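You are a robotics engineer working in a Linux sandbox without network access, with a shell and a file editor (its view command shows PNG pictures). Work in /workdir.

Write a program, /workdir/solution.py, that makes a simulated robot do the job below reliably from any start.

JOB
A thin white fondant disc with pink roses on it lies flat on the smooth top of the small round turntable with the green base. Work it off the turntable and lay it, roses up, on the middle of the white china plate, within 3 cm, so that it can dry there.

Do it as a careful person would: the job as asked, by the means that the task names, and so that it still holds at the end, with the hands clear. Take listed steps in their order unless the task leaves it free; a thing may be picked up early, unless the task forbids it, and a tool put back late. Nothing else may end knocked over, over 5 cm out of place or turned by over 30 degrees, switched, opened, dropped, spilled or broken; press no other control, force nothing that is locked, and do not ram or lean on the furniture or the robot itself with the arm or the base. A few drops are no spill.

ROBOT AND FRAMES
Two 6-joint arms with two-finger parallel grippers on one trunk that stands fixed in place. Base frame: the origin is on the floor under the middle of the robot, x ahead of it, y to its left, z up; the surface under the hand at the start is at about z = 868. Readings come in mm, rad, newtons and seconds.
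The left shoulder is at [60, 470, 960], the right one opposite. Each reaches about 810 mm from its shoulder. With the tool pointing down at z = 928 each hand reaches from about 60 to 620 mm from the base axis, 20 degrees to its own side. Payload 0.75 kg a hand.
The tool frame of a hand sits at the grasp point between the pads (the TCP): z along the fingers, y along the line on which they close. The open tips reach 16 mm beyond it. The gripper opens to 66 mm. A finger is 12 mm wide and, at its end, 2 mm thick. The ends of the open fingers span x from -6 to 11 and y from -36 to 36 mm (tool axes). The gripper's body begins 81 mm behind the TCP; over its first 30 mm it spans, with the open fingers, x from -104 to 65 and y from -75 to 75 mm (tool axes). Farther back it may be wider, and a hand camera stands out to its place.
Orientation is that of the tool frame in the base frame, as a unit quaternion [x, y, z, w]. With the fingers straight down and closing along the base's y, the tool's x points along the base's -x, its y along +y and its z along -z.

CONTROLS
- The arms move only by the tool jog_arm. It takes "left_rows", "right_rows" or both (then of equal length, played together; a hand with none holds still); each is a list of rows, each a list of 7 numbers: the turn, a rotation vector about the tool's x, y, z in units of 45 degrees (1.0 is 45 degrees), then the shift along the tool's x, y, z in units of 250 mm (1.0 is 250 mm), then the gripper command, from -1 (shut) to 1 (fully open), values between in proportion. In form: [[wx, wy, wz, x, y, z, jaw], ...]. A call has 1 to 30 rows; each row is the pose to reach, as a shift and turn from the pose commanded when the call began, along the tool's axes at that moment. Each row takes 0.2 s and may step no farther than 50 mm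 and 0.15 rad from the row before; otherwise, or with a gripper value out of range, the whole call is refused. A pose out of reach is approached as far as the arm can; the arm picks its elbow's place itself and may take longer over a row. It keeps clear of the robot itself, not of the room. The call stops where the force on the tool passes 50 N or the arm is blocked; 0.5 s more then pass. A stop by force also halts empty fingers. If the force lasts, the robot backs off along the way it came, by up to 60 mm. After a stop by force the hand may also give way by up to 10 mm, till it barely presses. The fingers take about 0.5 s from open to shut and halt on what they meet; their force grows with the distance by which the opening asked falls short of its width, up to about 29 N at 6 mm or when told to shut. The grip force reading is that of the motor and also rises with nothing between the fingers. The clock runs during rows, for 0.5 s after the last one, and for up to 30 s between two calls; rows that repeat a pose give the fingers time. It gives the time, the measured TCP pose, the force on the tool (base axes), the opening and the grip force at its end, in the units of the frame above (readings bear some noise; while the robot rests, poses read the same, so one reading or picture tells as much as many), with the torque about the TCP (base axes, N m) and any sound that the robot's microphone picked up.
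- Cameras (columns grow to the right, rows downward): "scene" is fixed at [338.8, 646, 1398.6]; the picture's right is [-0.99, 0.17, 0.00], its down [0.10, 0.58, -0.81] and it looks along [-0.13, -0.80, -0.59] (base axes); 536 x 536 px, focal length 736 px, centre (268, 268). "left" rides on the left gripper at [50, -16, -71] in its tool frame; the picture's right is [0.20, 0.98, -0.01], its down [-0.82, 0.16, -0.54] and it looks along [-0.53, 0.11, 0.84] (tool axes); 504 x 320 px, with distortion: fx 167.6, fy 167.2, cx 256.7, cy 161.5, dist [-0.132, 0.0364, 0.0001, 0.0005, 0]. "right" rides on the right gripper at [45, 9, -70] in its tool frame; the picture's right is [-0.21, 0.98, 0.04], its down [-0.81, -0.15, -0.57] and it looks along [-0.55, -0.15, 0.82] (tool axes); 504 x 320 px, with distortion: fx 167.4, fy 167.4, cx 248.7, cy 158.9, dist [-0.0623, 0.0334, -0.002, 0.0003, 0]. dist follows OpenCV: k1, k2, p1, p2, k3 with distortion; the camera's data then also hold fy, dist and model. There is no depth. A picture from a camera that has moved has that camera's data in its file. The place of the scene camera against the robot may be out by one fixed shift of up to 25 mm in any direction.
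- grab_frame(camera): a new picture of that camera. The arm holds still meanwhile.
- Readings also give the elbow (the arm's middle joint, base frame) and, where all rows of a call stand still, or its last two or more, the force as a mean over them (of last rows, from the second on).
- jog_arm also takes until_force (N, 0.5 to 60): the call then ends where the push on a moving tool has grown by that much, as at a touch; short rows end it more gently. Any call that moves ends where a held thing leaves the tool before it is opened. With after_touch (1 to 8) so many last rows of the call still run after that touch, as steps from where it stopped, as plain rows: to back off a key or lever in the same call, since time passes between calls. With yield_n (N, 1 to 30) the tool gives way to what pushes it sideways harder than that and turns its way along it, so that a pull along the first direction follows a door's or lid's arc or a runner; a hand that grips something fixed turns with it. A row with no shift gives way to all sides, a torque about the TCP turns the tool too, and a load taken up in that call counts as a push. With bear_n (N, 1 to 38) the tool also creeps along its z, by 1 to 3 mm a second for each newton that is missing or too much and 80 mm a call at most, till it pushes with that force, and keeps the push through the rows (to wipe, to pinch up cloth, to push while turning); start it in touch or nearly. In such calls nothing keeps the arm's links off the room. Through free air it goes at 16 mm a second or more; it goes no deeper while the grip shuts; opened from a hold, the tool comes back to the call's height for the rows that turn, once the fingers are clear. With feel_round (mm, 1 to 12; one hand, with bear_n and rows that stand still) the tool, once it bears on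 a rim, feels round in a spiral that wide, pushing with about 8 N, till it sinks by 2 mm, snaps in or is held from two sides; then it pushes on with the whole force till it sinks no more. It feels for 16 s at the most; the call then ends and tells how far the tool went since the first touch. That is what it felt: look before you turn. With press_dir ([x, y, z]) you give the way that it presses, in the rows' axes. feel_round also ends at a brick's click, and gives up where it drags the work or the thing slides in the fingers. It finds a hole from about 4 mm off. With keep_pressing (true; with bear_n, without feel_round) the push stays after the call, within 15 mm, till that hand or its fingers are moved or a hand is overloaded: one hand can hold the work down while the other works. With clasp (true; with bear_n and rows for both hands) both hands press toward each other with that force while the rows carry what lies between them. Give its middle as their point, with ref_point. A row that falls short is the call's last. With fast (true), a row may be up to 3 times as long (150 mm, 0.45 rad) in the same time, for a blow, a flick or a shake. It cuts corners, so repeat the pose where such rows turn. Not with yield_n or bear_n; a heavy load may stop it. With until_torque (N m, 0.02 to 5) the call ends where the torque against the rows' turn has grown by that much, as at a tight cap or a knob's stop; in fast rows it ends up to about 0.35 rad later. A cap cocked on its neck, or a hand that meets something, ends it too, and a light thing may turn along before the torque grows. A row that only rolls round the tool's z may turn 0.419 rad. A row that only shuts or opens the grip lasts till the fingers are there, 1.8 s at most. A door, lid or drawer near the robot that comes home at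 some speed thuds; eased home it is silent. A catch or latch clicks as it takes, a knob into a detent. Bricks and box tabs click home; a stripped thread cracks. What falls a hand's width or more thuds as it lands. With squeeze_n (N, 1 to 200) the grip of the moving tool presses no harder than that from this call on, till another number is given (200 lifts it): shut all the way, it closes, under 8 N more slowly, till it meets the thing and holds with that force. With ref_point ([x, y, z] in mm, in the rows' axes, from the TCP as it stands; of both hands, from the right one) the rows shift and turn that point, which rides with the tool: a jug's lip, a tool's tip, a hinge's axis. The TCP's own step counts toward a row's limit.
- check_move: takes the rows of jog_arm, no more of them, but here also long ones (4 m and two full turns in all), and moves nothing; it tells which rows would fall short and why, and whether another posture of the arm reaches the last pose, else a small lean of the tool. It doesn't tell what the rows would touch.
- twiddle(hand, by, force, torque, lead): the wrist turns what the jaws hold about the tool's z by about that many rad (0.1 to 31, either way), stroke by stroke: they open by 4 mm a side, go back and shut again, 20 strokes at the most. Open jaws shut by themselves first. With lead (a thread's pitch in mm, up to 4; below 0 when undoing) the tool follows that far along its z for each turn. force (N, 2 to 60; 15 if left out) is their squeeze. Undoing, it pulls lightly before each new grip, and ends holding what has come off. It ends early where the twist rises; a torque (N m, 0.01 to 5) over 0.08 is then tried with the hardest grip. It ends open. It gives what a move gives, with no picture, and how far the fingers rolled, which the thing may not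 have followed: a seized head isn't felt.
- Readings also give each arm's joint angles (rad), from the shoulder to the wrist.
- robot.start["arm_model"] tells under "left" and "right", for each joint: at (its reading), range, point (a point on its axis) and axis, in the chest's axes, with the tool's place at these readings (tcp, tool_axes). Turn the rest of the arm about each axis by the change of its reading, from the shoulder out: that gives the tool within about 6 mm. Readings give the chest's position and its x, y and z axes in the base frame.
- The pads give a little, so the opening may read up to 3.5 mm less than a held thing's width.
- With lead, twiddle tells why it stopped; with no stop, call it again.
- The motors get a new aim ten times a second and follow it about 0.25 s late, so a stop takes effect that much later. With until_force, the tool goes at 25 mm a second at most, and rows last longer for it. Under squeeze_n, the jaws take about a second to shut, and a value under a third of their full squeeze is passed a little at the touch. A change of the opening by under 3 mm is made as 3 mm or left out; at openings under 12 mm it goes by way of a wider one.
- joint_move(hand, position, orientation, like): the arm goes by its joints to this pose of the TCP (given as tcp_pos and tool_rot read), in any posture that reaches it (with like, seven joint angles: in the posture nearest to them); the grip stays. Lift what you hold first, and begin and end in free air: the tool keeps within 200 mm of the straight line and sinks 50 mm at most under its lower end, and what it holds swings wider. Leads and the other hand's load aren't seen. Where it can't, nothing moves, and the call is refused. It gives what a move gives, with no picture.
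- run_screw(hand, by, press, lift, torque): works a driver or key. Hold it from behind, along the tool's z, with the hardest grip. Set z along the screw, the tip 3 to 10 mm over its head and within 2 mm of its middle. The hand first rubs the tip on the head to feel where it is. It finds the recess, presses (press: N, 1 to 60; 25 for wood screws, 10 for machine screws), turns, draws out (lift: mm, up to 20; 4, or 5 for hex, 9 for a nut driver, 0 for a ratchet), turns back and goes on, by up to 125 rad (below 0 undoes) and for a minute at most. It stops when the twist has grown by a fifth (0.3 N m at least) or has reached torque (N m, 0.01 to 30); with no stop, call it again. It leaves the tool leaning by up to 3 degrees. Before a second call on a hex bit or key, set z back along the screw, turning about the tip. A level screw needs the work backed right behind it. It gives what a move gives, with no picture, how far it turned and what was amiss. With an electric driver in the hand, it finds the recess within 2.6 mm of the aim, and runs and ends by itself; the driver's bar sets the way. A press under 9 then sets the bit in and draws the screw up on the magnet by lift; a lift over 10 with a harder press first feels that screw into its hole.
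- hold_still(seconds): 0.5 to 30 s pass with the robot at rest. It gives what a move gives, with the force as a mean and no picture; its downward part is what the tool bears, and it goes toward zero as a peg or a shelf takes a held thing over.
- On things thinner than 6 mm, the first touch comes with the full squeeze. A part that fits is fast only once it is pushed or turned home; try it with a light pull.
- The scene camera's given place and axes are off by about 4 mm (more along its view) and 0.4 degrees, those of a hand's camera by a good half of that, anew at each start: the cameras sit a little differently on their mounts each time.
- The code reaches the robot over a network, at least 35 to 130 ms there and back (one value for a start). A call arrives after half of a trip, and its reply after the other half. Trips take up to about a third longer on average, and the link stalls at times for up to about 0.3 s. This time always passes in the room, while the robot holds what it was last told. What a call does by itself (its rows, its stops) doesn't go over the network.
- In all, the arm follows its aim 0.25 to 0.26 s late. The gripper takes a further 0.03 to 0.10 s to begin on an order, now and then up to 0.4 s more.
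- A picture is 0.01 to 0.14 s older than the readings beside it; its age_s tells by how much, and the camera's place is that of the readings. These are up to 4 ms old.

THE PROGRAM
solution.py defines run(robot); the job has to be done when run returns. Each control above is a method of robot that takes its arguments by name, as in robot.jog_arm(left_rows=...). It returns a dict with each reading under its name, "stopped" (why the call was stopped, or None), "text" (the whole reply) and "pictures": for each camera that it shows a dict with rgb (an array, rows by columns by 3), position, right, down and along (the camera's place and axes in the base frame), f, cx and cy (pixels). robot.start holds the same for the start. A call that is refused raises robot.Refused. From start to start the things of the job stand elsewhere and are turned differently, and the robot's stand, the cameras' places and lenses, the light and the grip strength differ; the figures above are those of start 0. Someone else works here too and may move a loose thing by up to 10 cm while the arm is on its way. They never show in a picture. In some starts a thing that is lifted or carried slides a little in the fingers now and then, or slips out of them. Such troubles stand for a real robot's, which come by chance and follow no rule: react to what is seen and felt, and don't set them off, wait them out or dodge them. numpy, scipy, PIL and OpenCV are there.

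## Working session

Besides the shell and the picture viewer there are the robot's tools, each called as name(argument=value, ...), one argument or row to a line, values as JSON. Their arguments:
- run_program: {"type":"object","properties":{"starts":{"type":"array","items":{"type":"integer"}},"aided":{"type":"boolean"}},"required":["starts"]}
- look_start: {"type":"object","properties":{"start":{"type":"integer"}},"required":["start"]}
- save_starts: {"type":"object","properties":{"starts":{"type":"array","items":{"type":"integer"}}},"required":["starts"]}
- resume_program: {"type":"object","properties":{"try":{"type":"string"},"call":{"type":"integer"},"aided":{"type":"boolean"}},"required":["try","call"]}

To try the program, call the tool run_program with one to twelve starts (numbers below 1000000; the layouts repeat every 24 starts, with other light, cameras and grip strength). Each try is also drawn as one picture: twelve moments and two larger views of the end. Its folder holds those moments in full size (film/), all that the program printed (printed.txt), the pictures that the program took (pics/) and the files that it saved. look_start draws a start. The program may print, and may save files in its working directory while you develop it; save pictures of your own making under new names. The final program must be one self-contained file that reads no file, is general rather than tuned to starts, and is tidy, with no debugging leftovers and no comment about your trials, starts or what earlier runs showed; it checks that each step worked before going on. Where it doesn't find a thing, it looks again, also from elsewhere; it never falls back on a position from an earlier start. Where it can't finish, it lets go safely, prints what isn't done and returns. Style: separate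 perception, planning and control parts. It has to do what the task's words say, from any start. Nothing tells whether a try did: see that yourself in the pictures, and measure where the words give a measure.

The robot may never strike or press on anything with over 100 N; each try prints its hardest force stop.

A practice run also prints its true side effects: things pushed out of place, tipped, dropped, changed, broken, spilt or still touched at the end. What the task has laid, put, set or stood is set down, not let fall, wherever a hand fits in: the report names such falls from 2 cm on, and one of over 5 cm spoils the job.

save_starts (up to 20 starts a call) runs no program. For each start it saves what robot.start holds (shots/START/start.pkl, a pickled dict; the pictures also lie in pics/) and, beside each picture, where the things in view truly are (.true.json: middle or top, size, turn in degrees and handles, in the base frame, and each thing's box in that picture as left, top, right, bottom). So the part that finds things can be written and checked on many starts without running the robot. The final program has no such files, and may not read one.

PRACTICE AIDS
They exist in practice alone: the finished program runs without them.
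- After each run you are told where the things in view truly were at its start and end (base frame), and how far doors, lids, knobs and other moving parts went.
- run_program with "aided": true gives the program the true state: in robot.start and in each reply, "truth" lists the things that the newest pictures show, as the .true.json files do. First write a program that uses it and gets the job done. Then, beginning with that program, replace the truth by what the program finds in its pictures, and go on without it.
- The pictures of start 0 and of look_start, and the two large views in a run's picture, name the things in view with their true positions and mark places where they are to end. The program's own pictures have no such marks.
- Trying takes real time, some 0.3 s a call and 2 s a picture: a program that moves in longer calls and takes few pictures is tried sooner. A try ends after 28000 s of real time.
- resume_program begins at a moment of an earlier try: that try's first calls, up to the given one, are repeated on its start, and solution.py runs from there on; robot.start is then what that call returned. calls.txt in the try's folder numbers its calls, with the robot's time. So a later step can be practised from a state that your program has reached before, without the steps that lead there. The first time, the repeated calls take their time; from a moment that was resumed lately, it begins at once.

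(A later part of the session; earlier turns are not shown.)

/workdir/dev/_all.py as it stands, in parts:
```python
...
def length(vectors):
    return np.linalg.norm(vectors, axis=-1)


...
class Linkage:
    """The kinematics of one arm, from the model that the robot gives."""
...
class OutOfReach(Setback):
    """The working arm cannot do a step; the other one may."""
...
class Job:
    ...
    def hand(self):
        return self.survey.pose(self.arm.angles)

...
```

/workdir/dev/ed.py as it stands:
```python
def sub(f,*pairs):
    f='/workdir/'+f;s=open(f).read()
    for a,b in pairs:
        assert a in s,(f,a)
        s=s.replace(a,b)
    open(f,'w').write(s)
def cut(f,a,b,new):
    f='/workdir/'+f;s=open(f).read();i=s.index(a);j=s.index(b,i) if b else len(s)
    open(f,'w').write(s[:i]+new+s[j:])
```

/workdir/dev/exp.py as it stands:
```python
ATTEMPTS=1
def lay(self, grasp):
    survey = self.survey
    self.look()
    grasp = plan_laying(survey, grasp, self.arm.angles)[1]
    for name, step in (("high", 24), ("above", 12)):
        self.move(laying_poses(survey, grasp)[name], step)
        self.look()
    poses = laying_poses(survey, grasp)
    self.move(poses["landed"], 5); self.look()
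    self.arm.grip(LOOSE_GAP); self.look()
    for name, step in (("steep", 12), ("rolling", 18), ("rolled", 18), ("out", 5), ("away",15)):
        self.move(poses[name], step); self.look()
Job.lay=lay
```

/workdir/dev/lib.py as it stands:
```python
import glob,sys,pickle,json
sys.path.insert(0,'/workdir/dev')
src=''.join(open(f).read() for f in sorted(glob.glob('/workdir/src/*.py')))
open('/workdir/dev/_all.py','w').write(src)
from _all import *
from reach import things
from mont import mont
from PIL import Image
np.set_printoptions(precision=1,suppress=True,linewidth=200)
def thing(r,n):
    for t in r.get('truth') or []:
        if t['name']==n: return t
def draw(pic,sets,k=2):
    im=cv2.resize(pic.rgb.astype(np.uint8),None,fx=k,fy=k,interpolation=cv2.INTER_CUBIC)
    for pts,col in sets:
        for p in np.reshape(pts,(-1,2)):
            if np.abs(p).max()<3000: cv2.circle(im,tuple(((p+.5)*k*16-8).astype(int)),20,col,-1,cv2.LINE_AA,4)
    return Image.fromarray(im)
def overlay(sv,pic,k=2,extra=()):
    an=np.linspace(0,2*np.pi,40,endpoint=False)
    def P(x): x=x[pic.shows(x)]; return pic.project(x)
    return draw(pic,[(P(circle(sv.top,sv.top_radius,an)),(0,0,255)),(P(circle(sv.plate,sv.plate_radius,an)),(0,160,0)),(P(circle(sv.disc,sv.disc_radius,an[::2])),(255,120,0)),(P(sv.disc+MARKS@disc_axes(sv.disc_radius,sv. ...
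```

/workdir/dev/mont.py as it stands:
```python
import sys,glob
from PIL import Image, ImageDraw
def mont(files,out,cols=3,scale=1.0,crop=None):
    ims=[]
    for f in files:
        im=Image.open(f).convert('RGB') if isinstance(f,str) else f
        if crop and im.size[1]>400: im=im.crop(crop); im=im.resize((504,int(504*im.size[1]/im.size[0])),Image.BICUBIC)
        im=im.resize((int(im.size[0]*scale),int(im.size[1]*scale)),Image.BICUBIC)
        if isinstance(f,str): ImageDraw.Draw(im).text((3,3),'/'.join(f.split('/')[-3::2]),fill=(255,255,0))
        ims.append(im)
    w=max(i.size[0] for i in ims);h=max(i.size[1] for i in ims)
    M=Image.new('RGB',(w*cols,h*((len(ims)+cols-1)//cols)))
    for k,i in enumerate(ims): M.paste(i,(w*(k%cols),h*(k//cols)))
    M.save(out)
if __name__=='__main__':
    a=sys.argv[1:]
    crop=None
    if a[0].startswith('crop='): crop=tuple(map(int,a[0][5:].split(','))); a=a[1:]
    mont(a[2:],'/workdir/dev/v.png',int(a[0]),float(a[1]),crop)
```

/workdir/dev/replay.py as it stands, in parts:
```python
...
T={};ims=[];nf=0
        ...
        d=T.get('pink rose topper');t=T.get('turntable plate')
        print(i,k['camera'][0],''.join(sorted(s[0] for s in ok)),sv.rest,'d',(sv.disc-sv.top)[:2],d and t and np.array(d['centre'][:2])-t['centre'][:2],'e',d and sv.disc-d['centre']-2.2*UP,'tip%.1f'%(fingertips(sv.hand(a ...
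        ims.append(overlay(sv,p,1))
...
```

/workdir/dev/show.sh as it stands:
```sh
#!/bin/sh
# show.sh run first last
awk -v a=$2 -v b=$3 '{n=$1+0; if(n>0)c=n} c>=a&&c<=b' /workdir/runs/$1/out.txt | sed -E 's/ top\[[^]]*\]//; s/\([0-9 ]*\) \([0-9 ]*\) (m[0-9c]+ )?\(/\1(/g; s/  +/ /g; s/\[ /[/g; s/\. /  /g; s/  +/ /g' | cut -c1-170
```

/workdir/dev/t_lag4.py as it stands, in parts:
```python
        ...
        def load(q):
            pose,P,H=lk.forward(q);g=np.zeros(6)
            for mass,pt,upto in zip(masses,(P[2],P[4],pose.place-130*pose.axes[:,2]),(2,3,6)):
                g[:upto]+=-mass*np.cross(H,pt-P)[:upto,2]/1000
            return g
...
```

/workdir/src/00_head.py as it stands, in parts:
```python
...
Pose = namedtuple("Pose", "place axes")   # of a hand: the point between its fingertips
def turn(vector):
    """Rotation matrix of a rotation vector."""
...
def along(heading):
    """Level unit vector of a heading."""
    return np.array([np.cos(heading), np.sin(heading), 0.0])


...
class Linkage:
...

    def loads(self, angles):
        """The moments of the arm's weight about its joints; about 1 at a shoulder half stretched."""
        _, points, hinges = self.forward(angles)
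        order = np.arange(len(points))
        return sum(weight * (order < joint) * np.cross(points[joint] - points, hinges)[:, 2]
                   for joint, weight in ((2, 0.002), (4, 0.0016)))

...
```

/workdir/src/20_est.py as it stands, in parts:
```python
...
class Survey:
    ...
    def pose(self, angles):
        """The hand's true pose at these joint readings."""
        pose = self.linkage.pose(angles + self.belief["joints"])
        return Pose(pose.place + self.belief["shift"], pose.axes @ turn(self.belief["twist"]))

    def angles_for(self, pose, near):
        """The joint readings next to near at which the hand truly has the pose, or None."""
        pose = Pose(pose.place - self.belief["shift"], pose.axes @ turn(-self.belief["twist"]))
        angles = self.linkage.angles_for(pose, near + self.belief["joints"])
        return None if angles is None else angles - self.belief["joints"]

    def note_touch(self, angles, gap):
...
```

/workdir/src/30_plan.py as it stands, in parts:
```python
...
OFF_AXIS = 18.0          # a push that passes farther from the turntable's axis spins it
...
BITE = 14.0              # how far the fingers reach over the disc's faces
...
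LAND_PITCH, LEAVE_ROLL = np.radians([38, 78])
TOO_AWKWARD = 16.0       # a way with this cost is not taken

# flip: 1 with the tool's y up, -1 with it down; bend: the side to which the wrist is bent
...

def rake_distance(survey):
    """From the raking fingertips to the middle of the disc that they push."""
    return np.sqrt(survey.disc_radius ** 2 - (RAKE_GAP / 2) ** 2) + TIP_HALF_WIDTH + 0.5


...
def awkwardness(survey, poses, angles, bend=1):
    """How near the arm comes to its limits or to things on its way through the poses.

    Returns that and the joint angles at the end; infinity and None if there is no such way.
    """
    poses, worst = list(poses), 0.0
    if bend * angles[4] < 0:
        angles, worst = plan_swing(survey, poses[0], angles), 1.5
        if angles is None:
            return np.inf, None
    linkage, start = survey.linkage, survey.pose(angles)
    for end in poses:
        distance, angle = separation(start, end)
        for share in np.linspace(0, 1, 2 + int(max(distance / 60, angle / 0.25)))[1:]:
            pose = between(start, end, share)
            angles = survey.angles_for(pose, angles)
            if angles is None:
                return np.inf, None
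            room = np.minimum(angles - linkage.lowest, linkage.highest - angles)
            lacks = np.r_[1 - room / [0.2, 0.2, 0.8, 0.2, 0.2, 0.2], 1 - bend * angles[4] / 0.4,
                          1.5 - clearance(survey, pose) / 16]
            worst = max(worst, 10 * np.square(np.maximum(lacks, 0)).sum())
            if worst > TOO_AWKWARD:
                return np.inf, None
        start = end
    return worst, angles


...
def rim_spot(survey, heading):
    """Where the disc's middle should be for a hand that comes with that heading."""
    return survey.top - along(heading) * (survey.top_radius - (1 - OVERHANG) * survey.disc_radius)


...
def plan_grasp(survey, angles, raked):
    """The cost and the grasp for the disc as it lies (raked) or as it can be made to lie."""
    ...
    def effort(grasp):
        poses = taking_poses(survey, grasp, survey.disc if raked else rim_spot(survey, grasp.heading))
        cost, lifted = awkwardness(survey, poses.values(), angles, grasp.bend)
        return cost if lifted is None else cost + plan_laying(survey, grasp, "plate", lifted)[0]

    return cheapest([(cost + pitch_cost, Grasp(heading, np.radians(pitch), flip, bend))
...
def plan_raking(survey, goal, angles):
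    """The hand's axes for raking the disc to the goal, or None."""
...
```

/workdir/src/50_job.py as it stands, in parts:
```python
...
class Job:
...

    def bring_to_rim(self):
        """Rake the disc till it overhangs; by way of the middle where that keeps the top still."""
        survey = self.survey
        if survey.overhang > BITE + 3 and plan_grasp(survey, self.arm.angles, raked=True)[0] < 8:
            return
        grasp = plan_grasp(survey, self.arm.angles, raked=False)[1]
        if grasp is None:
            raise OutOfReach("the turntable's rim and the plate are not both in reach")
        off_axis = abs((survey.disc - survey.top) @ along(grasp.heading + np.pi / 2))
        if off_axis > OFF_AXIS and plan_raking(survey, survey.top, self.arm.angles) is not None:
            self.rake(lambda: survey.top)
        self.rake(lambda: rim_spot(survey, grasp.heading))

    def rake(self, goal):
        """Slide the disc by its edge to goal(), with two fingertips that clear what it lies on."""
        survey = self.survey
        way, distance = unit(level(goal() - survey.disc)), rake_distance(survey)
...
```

```bash
cd /workdir/dev && export OMP_NUM_THREADS=1 && sed -i 's/sv.hand(/sv.pose(/' replay.py && rm t_est.py t_est2.py exp.py && python3 - <<'EOF'
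from lib import *
L=pickle.load(open('/workdir/runs/014_start18/log.pkl','rb'))
for s in('left','right'):
    lk=Linkage(L[0][2],s);P=lk.points
    print(length(P[2]-P[1])+length(P[4]-P[2]),lk.hand.axes.T@(P[4]-lk.hand.place),P[1],P[0])
EOF
time python3 t_plan.py 4:1 18:1 9:1 11:1 5:1 17:1 0:1 2:1
```

```text
605.7768381156659 [  -4.     0.1 -215.7] [ 60.1 470.  960.1] [ 60.1 470.  912. ]
605.9353030503273 [  -4.     0.  -215.7] [  60.1 -470.   960.1] [  60.1 -470.   912.1]
4 left e -38.0 0.0/48 0.0/48 cost0.7 take0.2 lay0.0 h -7 27 1 1 | -7 52 lean False [ 1.4  0.6  1.  -1.1  1.3 -0.1] clr 30 28 0.7s
18 left noview
9 left e -49.0 0.0/36 0.0/36 cost0.9 take0.0 lay0.0 h -7 27 1 1 | -7 52 lean 44 [ 1.5  0.7  1.2 -1.2  1.2  0.2] clr 30 28 0.5s
11 left e 30.0 0.0/36 0.0/36 cost0.8 take0.0 lay0.0 h 0 27 1 1 | 0 52 lean 44 [ 1.3  0.9  1.1 -1.2  1.1  0.3] clr 27 23 0.4s
5 left e -23.0 0.0/48 0.1/48 cost1.1 take0.1 lay0.0 h -14 27 1 1 | 1 52 lean False [ 1.2  0.7  1.  -1.1  1.  -0.2] clr 29 27 0.8s
17 left e 13.0 0.0/36 0.1/36 cost0.5 take0.1 lay0.0 h -7 27 1 1 | -7 52 lean False [ 1.4  0.7  1.2 -1.2  1.2  0.2] clr 27 24 0.5s
0 left e -28.0 0.0/36 0.5/24 cost0.6 take0.4 lay0.0 h -14 27 1 1 | 1 52 lean 36 [ 1.4  0.6  1.4 -1.2  1.1  0.2] clr 30 28 0.7s
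2 left e 29.0 0.0/48 0.1/48 cost1.4 take0.0 lay0.1 h -14 27 1 1 | 1 52 lean False [ 1.3  0.7  1.2 -1.2  1.   0.2] clr 27 23 0.7s
real	0m6.500s
user	0m12.193s
sys	0m0.244s
```

```bash
cd /workdir/dev && export OMP_NUM_THREADS=1 && python3 - <<'EOF'
from ed import *
sub('src/00_head.py',('''    def loads(self, angles):''','''    def spans(self, pose):
        """Whether the outstretched arm is long enough for the pose."""
        shoulder, elbow, wrist = self.points[[1, 2, 4]]
        needed = pose.place + pose.axes @ self.hand.axes.T @ (wrist - self.hand.place) - shoulder
        return length(needed) < length(elbow - shoulder) + length(wrist - elbow)

    def loads(self, angles):'''))
sub('src/20_est.py',('''        pose = Pose(pose.place - self.belief["shift"], pose.axes @ turn(-self.belief["twist"]))
        angles = self.linkage.angles_for(pose, near + self.belief["joints"])
        return None if angles is None else angles - self.belief["joints"]
''','''        angles = self.linkage.angles_for(self._of_linkage(pose), near + self.belief["joints"])
        return None if angles is None else angles - self.belief["joints"]

    def spans(self, pose):
        return self.linkage.spans(self._of_linkage(pose))

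    def _of_linkage(self, pose):
        return Pose(pose.place - self.belief["shift"], pose.axes @ turn(-self.belief["twist"]))
'''))
sub('src/30_plan.py',('''    poses, worst = list(poses), 0.0
''','''    poses, worst = list(poses), 0.0
    if not all(map(survey.spans, poses)):
        return np.inf, None
'''),
('''        return cost if lifted is None else cost + plan_laying(survey, grasp, "plate", lifted)[0]
''','''        laying = np.inf if lifted is None else plan_laying(survey, grasp, "plate", lifted)[0]
        return cost + laying if laying < DOUBTFUL else np.inf
'''),
('''TOO_AWKWARD = 16.0       # a way with this cost is not taken
''','''DOUBTFUL = 5.5           # the disc is not picked up if laying it down would cost this much
TOO_AWKWARD = 16.0       # a way with this cost is not taken
'''))
cut('src/50_job.py','    def bring_to_rim','    def rake','''    def bring_to_rim(self):
        """Rake the disc till it overhangs where this hand, or else the other one, can take it."""
        survey, angles = self.survey, self.arm.angles
        overhangs = survey.overhang > BITE + 3
        if overhangs and plan_grasp(survey, angles, raked=True)[0] < 8:
            return
        grasp = plan_grasp(survey, angles, raked=False)[1]
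        if grasp is None and overhangs:
            raise OutOfReach("the turntable's rim and the plate are not both in reach")
        heading = grasp.heading if grasp else 0.0
        off_axis = abs((survey.disc - survey.top) @ along(heading + np.pi / 2))
        if off_axis > OFF_AXIS and plan_raking(survey, survey.top, angles) is not None:
            self.rake(lambda: survey.top)
        self.rake(lambda: rim_spot(survey, heading))

''')
EOF
python3 t_plan.py 18:0 3:0 4:0 5:0 9:0
cat > /tmp/extra.py <<'EOF'

# experiments
_lp = laying_poses; _pl0 = plan_laying; _init = Job.find_things
MODE = {}
def _ft(s):
    _init(s); y = s.survey.top[1]; z = s.robot.start['right_tcp_pos']
    T = {t['name']: t for t in s.robot.start['truth']}; c = T['side plate']['centre']
    MODE['m'] = 'switch' if c[1] > 115 else 'nudge'; MODE['n'] = 0
    MODE['off'] = np.array([[0, 36, 0], [34, 0, 0], [-30, -22, 0]][int(c[0]) % 3]); print('   mode', MODE)
Job.find_things = _ft
def laying_poses(sv, g, rest):
    p = _lp(sv, g, rest)
    if MODE['m'] == 'nudge' and rest == 'plate': p = {k: Pose(v.place + MODE['off'], v.axes) for k, v in p.items()}
    return p
def plan_laying(sv, g, rest, q):
    if MODE['m'] == 'switch' and rest == 'plate' and sv.linkage.shoulder[1] < 0:
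        if sv.held: MODE['n'] = 1
        if MODE['n']: return np.inf, None
    return _pl0(sv, g, rest, q)
EOF
./build.sh dev "$(cat /tmp/extra.py)"
```

```text
18 right e -62.0 0.2/11 0.0/11 cost3.9 take0.0 lay3.5 h 7 27 -1 1 | 52 45 lean 12 [ 1.3 -0.1  2.  -1.2  1.1  0.1] clr 31 20 6.9s
3 right e 27.0 0.0/11 0.0/11 cost5.0 take1.5 lay1.3 h 49 27 1 -1 | 49 52 lean 12 [ 0.9  0.3  2.5  0.1 -0.7  1.5] clr 26 20 9.0s
4 right e -38.0 0.0/24 0.1/11 cost2.5 take0.0 lay1.9 h 14 27 -1 1 | 59 45 lean 20 [ 1.3  0.   1.9 -1.2  1.   0.1] clr 30 25 3.8s
5 right e -23.0 0.1/36 0.0/36 cost3.0 take0.0 lay2.3 h 14 27 -1 1 | 44 45 lean 36 [ 1.1  0.1  1.9 -1.4  0.7  0.2] clr 29 26 3.8s
9 right e -49.0 0.0/11 0.0/11 cost2.0 take0.0 lay1.3 h 7 27 -1 1 | 37 45 lean 12 [ 1.4  0.2  2.  -1.3  1.1  0.5] clr 30 26 4.0s
```

run_program(
  starts=[4,18,1,13,22],
  aided=true,
)

```text
start 4: the program ran to its end; ended at 259 s after 236 calls; force stops 0; side effects: none; picture: runs/015_start4/film.png
truly, at the start (base frame, mm): pink rose topper middle [403.0, -96.0, 1011.0], turned -86.0 degrees; side plate middle [384.0, 175.0, 965.0], turned -31.0 degrees; turntable plate middle [421.0, -76.0, 1003.0], turned to -0.0 degrees (shut 0.0, open 360.0); icing turntable middle [421.0, -76.0, 975.0], turned -93.0 degrees; washing-up liquid middle [537.0, 432.0, 1078.0], turned 56.0 degrees; part-painted topper middle [642.0, 190.0, 956.0], turned -110.0 degrees; green liner brush middle [629.0, -213.0, 958.0], turned 180.0 degrees; purple paintbrush middle [676.0, 61.0, 958.0], turned -60.0 degrees; orange wash brush middle [632.0, -261.0, 958.0], turned 176.0 degrees
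truly, at the end (base frame, mm): pink rose topper middle [392.0, 174.0, 963.0], turned -93.0 degrees; side plate middle [384.0, 175.0, 965.0], turned -31.0 degrees; turntable plate middle [421.0, -76.0, 1003.0], turned to 6.4 degrees (shut 0.0, open 360.0); icing turntable middle [421.0, -76.0, 975.0], turned -93.0 degrees; part-painted topper middle [642.0, 190.0, 956.0], turned -110.0 degrees; washing-up liquid middle [537.0, 432.0, 1078.0], turned 56.0 degrees
truly, parts that move: turntable plate turns from 0 (shut) to 360 (open) degrees: -0 at the start, -0 to 6.8 on the way, 6.4 at the end
Setback: the disc is not where it was expected
Setback: the plate is out of reach
Setback: the disc's far side is out of reach
Setback: the disc does not overhang where the hand can take it
Setback: the turntable's rim and the plate are not both in reach
The disc lies on the middle of the plate.

start 18: the program ran to its end; ended at 468 s after 371 calls; force stops 0; side effects: none; picture: runs/015_start18/film.png
truly, at the start (base frame, mm): pink rose topper middle [417.0, -168.0, 1033.0], turned -90.0 degrees; side plate middle [475.0, 121.0, 985.0], turned -63.0 degrees; turntable plate middle [434.0, -149.0, 1024.0], turned to -0.0 degrees (shut 0.0, open 360.0); icing turntable middle [434.0, -149.0, 995.0], turned -95.0 degrees; green liner brush middle [639.0, -292.0, 977.0], turned 178.0 degrees; orange wash brush middle [640.0, -341.0, 977.0], turned 174.0 degrees; washing-up liquid middle [621.0, 313.0, 1100.0], turned -42.0 degrees; pink dusting brush middle [642.0, -390.0, 977.0], turned 170.0 degrees; part-painted topper middle [670.0, 110.0, 976.0], turned -77.0 degrees; purple paintbrush middle [694.0, -18.0, 977.0], turned -62.0 degrees
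truly, at the end (base frame, mm): pink rose topper middle [358.0, -150.0, 1032.0], turned -96.0 degrees; side plate middle [475.0, 121.0, 985.0], turned -63.0 degrees; turntable plate middle [434.0, -149.0, 1024.0], turned to -14.8 degrees (shut 0.0, open 360.0); icing turntable middle [434.0, -149.0, 995.0], turned -95.0 degrees; green liner brush middle [639.0, -292.0, 977.0], turned 178.0 degrees; washing-up liquid middle [621.0, 313.0, 1100.0], turned -42.0 degrees; orange wash brush middle [640.0, -341.0, 977.0], turned 174.0 degrees
truly, parts that move: turntable plate turns from 0 (shut) to 360 (open) degrees: -0 at the start, -14.9 to 1.4 on the way, -14.8 at the end
de is out of reach
Setback: the turntable's rim and the plate are not both in reach
Setback: the disc's far side is out of reach
Setback: the turntable's rim and the plate are not both in reach
Setback: the disc's far side is out of reach
Setback: the turntable's rim and the plate are not both in reach
Setback: the disc's far side is out of reach
Setback: the turntable's rim and the plate are not both in reach
Setback: the disc's far side is out of reach
Setback: the turntable's rim and the plate are not both in reach
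Setback: the disc's far side is out of reach
Setback: the turntable's rim and the plate are not both in reach
Not done: the turntable's rim and the plate are not both in reach

start 1: the program ran to its end; ended at 193 s after 195 calls; force stops 0; side effects: none; picture: runs/015_start1/film.png
truly, at the start (base frame, mm): pink rose topper middle [403.0, -144.0, 930.0], turned -166.0 degrees; side plate middle [322.0, 71.0, 884.0], turned 164.0 degrees; turntable plate middle [364.0, -151.0, 922.0], turned to 0.0 degrees (shut 0.0, open 360.0); icing turntable middle [364.0, -151.0, 895.0], turned -92.0 degrees; part-painted topper middle [563.0, 113.0, 877.0], turned -73.0 degrees; green liner brush middle [572.0, -283.0, 879.0], turned -179.0 degrees; purple paintbrush middle [616.0, -10.0, 878.0], turned -59.0 degrees; orange wash brush middle [576.0, -332.0, 878.0], turned 177.0 degrees; plain topper middle [673.0, 28.0, 877.0], turned -106.0 degrees; pink dusting brush middle [580.0, -381.0, 878.0], turned 173.0 degrees; paint palette middle [696.0, 196.0, 882.0], turned -107.0 degrees; gold dust pan middle [704.0, -218.0, 881.0], turned -62.0 degrees
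truly, at the end (base frame, mm): pink rose topper middle [343.0, 67.0, 883.0], turned -162.0 degrees; side plate middle [322.0, 71.0, 884.0], turned 164.0 degrees; turntable plate middle [364.0, -151.0, 922.0], turned to 2.2 degrees (shut 0.0, open 360.0); icing turntable middle [364.0, -151.0, 895.0], turned -92.0 degrees; part-painted topper middle [563.0, 113.0, 877.0], turned -73.0 degrees; purple paintbrush middle [616.0, -10.0, 878.0], turned -59.0 degrees; plain topper middle [673.0, 28.0, 877.0], turned -106.0 degrees; paint palette middle [696.0, 196.0, 882.0], turned -107.0 degrees; green liner brush middle [572.0, -283.0, 879.0], turned -179.0 degrees
truly, parts that move: turntable plate turns from 0 (shut) to 360 (open) degrees: 0 at the start, 0 to 2.6 on the way, 2.2 at the end
Setback: the disc did not go along with the fingertips
Setback: the disc did not go along with the fingertips
Setback: the disc did not go along with the fingertips
The disc lies on the middle of the plate.

start 13: the program ran to its end; ended at 255 s after 232 calls; force stops 0; side effects: none; picture: runs/015_start13/film.png
truly, at the start (base frame, mm): pink rose topper middle [426.0, -156.0, 815.0], turned -108.0 degrees; side plate middle [443.0, 61.0, 779.0], turned 112.0 degrees; turntable plate middle [450.0, -174.0, 809.0], turned to 0.0 degrees (shut 0.0, open 360.0); icing turntable middle [450.0, -174.0, 787.0], turned -84.0 degrees; washing-up liquid middle [653.0, -169.0, 870.0], turned 160.0 degrees; part-painted topper middle [614.0, 78.0, 772.0], turned -68.0 degrees; green liner brush middle [646.0, -261.0, 774.0], turned -171.0 degrees; paint palette middle [657.0, 185.0, 777.0], turned -93.0 degrees; purple paintbrush middle [648.0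, -22.0, 774.0], turned -51.0 degrees; plain topper middle [684.0, 44.0, 772.0], turned -36.0 degrees; orange wash brush middle [655.0, -302.0, 774.0], turned -175.0 degrees; fondant lump middle [570.0, 377.0, 780.0]
truly, at the end (base frame, mm): pink rose topper middle [433.0, 48.0, 778.0], turned -111.0 degrees; side plate middle [443.0, 61.0, 779.0], turned 112.0 degrees; turntable plate middle [450.0, -174.0, 809.0], turned to -2.7 degrees (shut 0.0, open 360.0); part-painted topper middle [614.0, 78.0, 772.0], turned -68.0 degrees; icing turntable middle [450.0, -174.0, 787.0], turned -84.0 degrees; purple paintbrush middle [648.0, -22.0, 774.0], turned -51.0 degrees; plain topper middle [684.0, 44.0, 772.0], turned -36.0 degrees; washing-up liquid middle [653.0, -169.0, 870.0], turned 160.0 degrees; gold dust pan middle [745.0, -115.0, 776.0], turned -92.0 degrees; green liner brush middle [646.0, -261.0, 774.0], turned -171.0 degrees; orange wash brush middle [655.0, -302.0, 774.0], turned -175.0 degrees; yellow lid middle [829.0, -90.0, 800.0], turned -98.0 degrees
truly, parts that move: turntable plate turns from 0 (shut) to 360 (open) degrees: 0 at the start, -3.5 to 0 on the way, -2.7 at the end
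Setback: the disc did not go along with the fingertips
Setback: the disc's far side is out of reach
Setback: the disc did not go along with the fingertips
Setback: the disc did not go along with the fingertips
The disc lies on the middle of the plate.

start 22: the program ran to its end; ended at 291 s after 260 calls; force stops 0; side effects: none; picture: runs/015_start22/film.png
truly, at the start (base frame, mm): pink rose topper middle [436.0, -114.0, 878.0], turned 32.0 degrees; side plate middle [467.0, 92.0, 836.0], turned 36.0 degrees; turntable plate middle [431.0, -133.0, 870.0], turned to 0.0 degrees (shut 0.0, open 360.0); icing turntable middle [431.0, -133.0, 845.0], turned -97.0 degrees; washing-up liquid middle [634.0, 231.0, 935.0], turned -121.0 degrees; part-painted topper middle [633.0, 89.0, 828.0], turned -83.0 degrees; purple paintbrush middle [661.0, -28.0, 830.0], turned -64.0 degrees; green liner brush middle [604.0, -263.0, 830.0], turned 176.0 degrees; orange wash brush middle [604.0, -306.0, 830.0], turned 172.0 degrees; plain topper middle [740.0, -7.0, 828.0], turned -130.0 degrees
truly, at the end (base frame, mm): pink rose topper middle [480.0, 104.0, 834.0], turned 41.0 degrees; side plate middle [483.0, 107.0, 836.0], turned 38.0 degrees; part-painted topper middle [633.0, 89.0, 828.0], turned -83.0 degrees; turntable plate middle [431.0, -133.0, 870.0], turned to -3.9 degrees (shut 0.0, open 360.0); icing turntable middle [431.0, -133.0, 845.0], turned -97.0 degrees; washing-up liquid middle [634.0, 231.0, 935.0], turned -121.0 degrees; purple paintbrush middle [661.0, -28.0, 830.0], turned -64.0 degrees; green liner brush middle [604.0, -263.0, 830.0], turned 176.0 degrees; gold dust pan middle [751.0, -149.0, 833.0], turned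 -62.0 degrees; orange wash brush middle [604.0, -306.0, 830.0], turned 172.0 degrees
truly, parts that move: turntable plate turns from 0 (shut) to 360 (open) degrees: 0 at the start, -4 to 0 on the way, -3.9 at the end
Setback: the disc's far side is out of reach
Setback: the disc did not go along with the fingertips
Setback: the disc did not go along with the fingertips
Setback: the disc did not go along with the fingertips
The disc lies on the middle of the plate.
```

```bash
cd /workdir/dev && grep -nE "plan_|Setback|mode" ../runs/015_start18/out.txt | head -32 | cut -c1-130; echo; grep -nE "plan_|Setback|mode" ../runs/015_start4/out.txt | cut -c1-130
```

```text
1:   mode {'m': 'switch', 'n': 0, 'off': array([34,  0,  0])}
7:    plan_grasp {'raked': False} (3.02, (7, 27, -1, 1))
8:    plan_raking {} (array([-9.6,  1.6, -2.1]), array([ 2.1, -0.3, -9.8]))
38:    plan_grasp {'raked': True} (3.0, (6, 27, -1, 1))
52:    plan_laying {} (inf, None)
53:Setback: the plate is out of reach
56:    plan_laying {} (0.01, (6, 52, -1, 1))
59:    plan_laying {} (0.01, (6, 52, -1, 1))
75:Setback: the hand's camera gets no view of the disc
83:    plan_grasp {'raked': False} (inf, None)
84:    plan_raking {} (array([-9.8, -0. , -2.1]), array([ 2.1,  0. , -9.8]))
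88:Setback: the disc is not where it was expected
96:    plan_grasp {'raked': False} (inf, None)
97:    plan_raking {} (array([-9.3,  1. , -3.4]), array([ 3.4, -0.4, -9.4]))
133:    plan_grasp {'raked': True} (inf, None)
134:Setback: the disc does not overhang where the hand can take it
140:    plan_grasp {'raked': True} (inf, None)
141:    plan_grasp {'raked': False} (inf, None)
142:Setback: the turntable's rim and the plate are not both in reach
151:    plan_grasp {'raked': True} (inf, None)
152:    plan_grasp {'raked': False} (1.71, (-28, 27, 1, 1))
153:    plan_raking {} None
154:    plan_raking {} None
155:Setback: the disc's far side is out of reach
164:    plan_grasp {'raked': True} (inf, None)
165:    plan_grasp {'raked': False} (inf, None)
166:Setback: the turntable's rim and the plate are not both in reach
175:    plan_grasp {'raked': True} (inf, None)
176:    plan_grasp {'raked': False} (1.73, (-28, 27, 1, 1))
177:    plan_raking {} None
178:    plan_raking {} None
179:Setback: the disc's far side is out of reach

1:   mode {'m': 'switch', 'n': 0, 'off': array([ 0, 36,  0])}
7:    plan_grasp {'raked': False} (2.44, (14, 27, -1, 1))
8:    plan_raking {} (array([-9.4,  0.6, -3.4]), array([ 3.4, -0.2, -9.4]))
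12:Setback: the disc is not where it was expected
20:    plan_grasp {'raked': False} (2.41, (14, 27, -1, 1))
21:    plan_raking {} (array([-8.3, -2.9, -4.7]), array([ 4.4,  1.5, -8.8]))
53:    plan_grasp {'raked': True} (2.19, (14, 27, -1, 1))
67:    plan_laying {} (inf, None)
68:Setback: the plate is out of reach
71:    plan_laying {} (0.03, (-1, 52, -1, 1))
74:    plan_laying {} (0.03, (-1, 52, -1, 1))
92:    plan_grasp {'raked': False} (0.11, (-7, 27, 1, 1))
93:    plan_raking {} None
94:Setback: the disc's far side is out of reach
103:    plan_grasp {'raked': False} (inf, None)
104:    plan_raking {} (array([-8.8,  0.1, -4.7]), array([ 4.7, -0.1, -8.8]))
134:    plan_grasp {'raked': True} (inf, None)
135:Setback: the disc does not overhang where the hand can take it
141:    plan_grasp {'raked': True} (inf, None)
142:    plan_grasp {'raked': False} (inf, None)
143:Setback: the turntable's rim and the plate are not both in reach
152:    plan_grasp {'raked': True} (1.5, (0, 27, -1, -1))
154:    plan_grasp {'raked': True} (1.5, (0, 27, -1, -1))
168:    plan_laying {} (0.0, (0, 52, -1, -1))
171:    plan_laying {} (0.0, (0, 52, -1, -1))
```

```bash
cd /workdir/dev && ./show.sh 015_start1 88 200 | grep -vE " move |back_off" | cut -c1-140 | head -50
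```

```text
 90 look lay p top d [-75.2 -10.9] oh22.2 tip-4.4 corr [0.2 0.1 -0.1] | (30 26 0) | (11 0 0) TRUE d[-4 222 -1.] tilt 38 spin 2.2
 93 look lay p top d [-75.2 -10.9] oh22.2 tip-19.3 corr [-0 0 0.] | (32 26 0) | (14 0 0) TRUE d[0 222 -17.] tilt 38 spin 2.2
 94 grip 46.0 -> 46.2 0.2
101 look find_disc dpt plate d [-5.3 220.3] oh166.6 tip73.7 corr [-0.6 -0.6 0.7] | m10 (29 36 0) | m5 (43 31 64) TRUE d[-3 221 -39.] tilt 0 
104 look r>/look_around dpt plate d [-5.3 220.2] oh166.4 tip101.1 corr [-0.6 0.9 -0 ] | m10 (23 37 0) | m9 (37 16 33) TRUE d[-3 221 -39.] ti
107 look r>/look_around dpt plate d [-5.3 220.1] oh166.4 tip55.0 corr [0.1 -0.1 -0.2] | m10 (24 38 0) | m10 (35 8 10) TRUE d[-3 221 -39.] ti
 plan_raking {} (array([-7.2, -0 , -6.9]), array([6.9, 0 , -7.2]))
108 grip 30.0 -> 31.4 0.0
111 look l_ground/watch dp plate d [-5.4 220.1] oh166.4 tip24.1 corr [1 -1.2 0.4] | m10 (31 37 0) | m5 (31 0 0) TRUE d[-3 221 -39.] tilt 0 s
114 look l_ground/watch dpt plate d [-5.6 220.3] oh166.6 tip7.0 corr [0.3 -0.5 0.1] | m10 (29 37 0) | m4 (22 7 31) TRUE d[-3 221 -39.] tilt 
117 look l_ground/watch dpt plate d [-5.6 220.3] oh166.6 tip-0.4 corr [-0.3 0.5 0.1] | m10 (26 36 0) | m4 (20 0 9) TRUE d[-3 221 -39.] tilt 
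120 look l_ground/watch dpt plate d [-5.6 220.3] oh166.6 tip-0.2 corr [-1 -0 0.3] | m10 (28 36 0) | m4 (17 0 8) TRUE d[-3 221 -39.] tilt 0 s
124 look rake/watch dpt plate d [-5.9 220.3] oh166.7 tip21.6 corr [-0.3 0.2 -1.2] | m5 (29 38 0) | m8 (15 10 0) TRUE d[-3 221 -39.] tilt 0 s
127 look rake/watch dp plate d [-6 220.4] oh166.7 tip8.4 corr [-0.2 0.3 0.1] | m5 (29 38 0) | m9 (16 0 0) TRUE d[-3 221 -39.] tilt 0 spin 2.
130 look rake/watch dpt plate d [-6 220.5] oh166.8 tip3.4 corr [0.1 0.3 0.2] | m4 (29 38 0) | m10 (13 0 10) TRUE d[-3 221 -39.] tilt 0 spin 
133 look stroke/watch dpt plate d [-5.6 220 ] oh166.3 tip2.1 corr [0.4 -0.4 -0.2] | (31 38 0) | m10 (11 0 12) TRUE d[-3 221 -39.] tilt 0 spi
136 look stroke/watch dt plate d [-7.3 220.5] oh166.8 tip3.5 corr [-0.6 0.6 -0.7] | m3 (33 37 0) | m9 (0 0 7) TRUE d[-4 221 -39.] tilt 0 spi
Setback: the disc did not go along with the fingertips
140 look find_disc dpt plate d [-7.7 220.2] oh166.6 tip109.7 corr [-1 0.3 1.2] | m10 (29 36 0) | m7 (29 26 53) TRUE d[-5 221 -39.] tilt 0 sp
143 look r>/look_around dpt plate d [-7.6 220.2] oh166.6 tip98.7 corr [0.5 0.1 -0.4] | m10 (24 36 0) | m10 (37 17 36) TRUE d[-5 221 -39.] ti
146 look r>/look_around dpt plate d [-7.5 220.3] oh166.6 tip54.7 corr [0 0.3 -0.4] | m10 (25 37 0) | m10 (32 8 10) TRUE d[-5 221 -39.] tilt 
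 plan_raking {} (array([-7.2, -0 , -6.9]), array([6.9, 0 , -7.2]))
147 grip 30.0 -> 31.4 0.1
150 look rake/watch dpt plate d [-7.5 220.3] oh166.6 tip20.4 corr [0.5 -0.3 0.1] | m7 (29 38 0) | m8 (23 11 0) TRUE d[-5 221 -39.] tilt 0 sp
153 look rake/watch dpt plate d [-7.5 220.2] oh166.6 tip8.6 corr [0.3 -0.1 0.1] | m4 (29 38 0) | m9 (17 0 7) TRUE d[-5 221 -39.] tilt 0 spin
156 look rake/watch dpt plate d [-7.6 220.3] oh166.6 tip0.3 corr [-0.1 0 -0.2] | m4 (29 38 0) | m10 (13 0 12) TRUE d[-5 221 -39.] tilt 0 spi
159 look stroke/watch dt plate d [-7.5 220.5] oh166.9 tip-0.2 corr [0.3 0.2 -1 ] | (30 38 0) | m10 (0 0 9) TRUE d[-5 221 -39.] tilt 0 spin 2
162 look stroke/watch d plate d [-11.3 219.3] oh165.8 tip2.9 corr [-0.6 -0.1 -0 ] | m3 (33 37 0) | m9 (0 0 0) TRUE d[-8 219 -39.] tilt 0 spi
Setback: the disc did not go along with the fingertips
166 look find_disc dpt plate d [-10.7 218.8] oh165.3 tip108.6 corr [-0.6 -0.1 1.5] | m10 (29 36 0) | m8 (30 27 59) TRUE d[-8 219 -39.] tilt 
169 look r>/look_around dpt plate d [-10.7 218.9] oh165.4 tip99.7 corr [0.3 0.6 -0.3] | m10 (25 37 0) | m10 (37 17 44) TRUE d[-8 219 -39.] t
172 look r>/look_around dpt plate d [-10.7 219 ] oh165.5 tip56.4 corr [0.2 0.1 -0.3] | m10 (25 37 0) | m10 (32 9 11) TRUE d[-8 219 -39.] til
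 plan_raking {} (array([-7.2, 0.2, -6.9]), array([6.9, -0.2, -7.2]))
173 grip 30.0 -> 31.4 0.0
176 look rake/watch dpt plate d [-10.7 219 ] oh165.4 tip21.9 corr [0.4 -0.9 0.1] | m5 (29 38 0) | m8 (26 13 0) TRUE d[-8 219 -39.] tilt 0 sp
179 look rake/watch dpt plate d [-10.7 219 ] oh165.4 tip11.4 corr [-0.1 0.1 -0.2] | m5 (30 38 0) | m9 (18 0 9) TRUE d[-8 219 -39.] tilt 0 sp
182 look rake/watch dt plate d [-10.7 219 ] oh165.5 tip0.2 corr [-0 -0 -0.2] | (29 38 0) | m10 (0 0 8) TRUE d[-8 219 -39.] tilt 0 spin 2.2
185 look stroke/watch d plate d [-11.1 218.9] oh165.4 tip2.0 corr [-0 -0 0.1] | (30 37 0) | m10 (0 0 0) TRUE d[-8 219 -39.] tilt 0 spin 2.2
188 look stroke/watch dt plate d [-16.5 218.4] oh165.2 tip1.9 corr [0.3 0.1 -1.5] | (32 37 0) | m9 (0 0 8) TRUE d[-14 219 -39.] tilt 0 spin 
191 look stroke/watch dt plate d [-23 218.2] oh165.6 tip2.4 corr [-0.4 0.3 0.3] | m4 (33 37 0) | m9 (0 0 10) TRUE d[-20 218 -39.] tilt 0 spi
Setback: the disc did not go along with the fingertips
195 look find_disc dpt plate d [-23.6 216.9] oh164.4 tip108.6 corr [0.1 -0.7 1.6] | m10 (31 36 0) | m5 (33 30 62) TRUE d[-21 218 -39.] tilt 
The disc lies on the middle of the plate.
END top [365.6 -152.8 927.9] R89.8 plate [320.6 67 894.3] R105.6 disc [342 64.1 884.9] r36.0 mount [-0.2 2.7 0.5] calls 196
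```

```bash
cd /workdir/dev && python3 mont.py 3 1.0 ../runs/015_start1/ov_101r.jpg ../runs/015_start1/ov_104r.jpg ../runs/015_start1/ov_130r.jpg ../runs/015_start1/ov_100s.jpg ../runs/015_start1/ov_129s.jpg ../runs/015_start1/ov_135s.jpg
```

```text
(no output)
```

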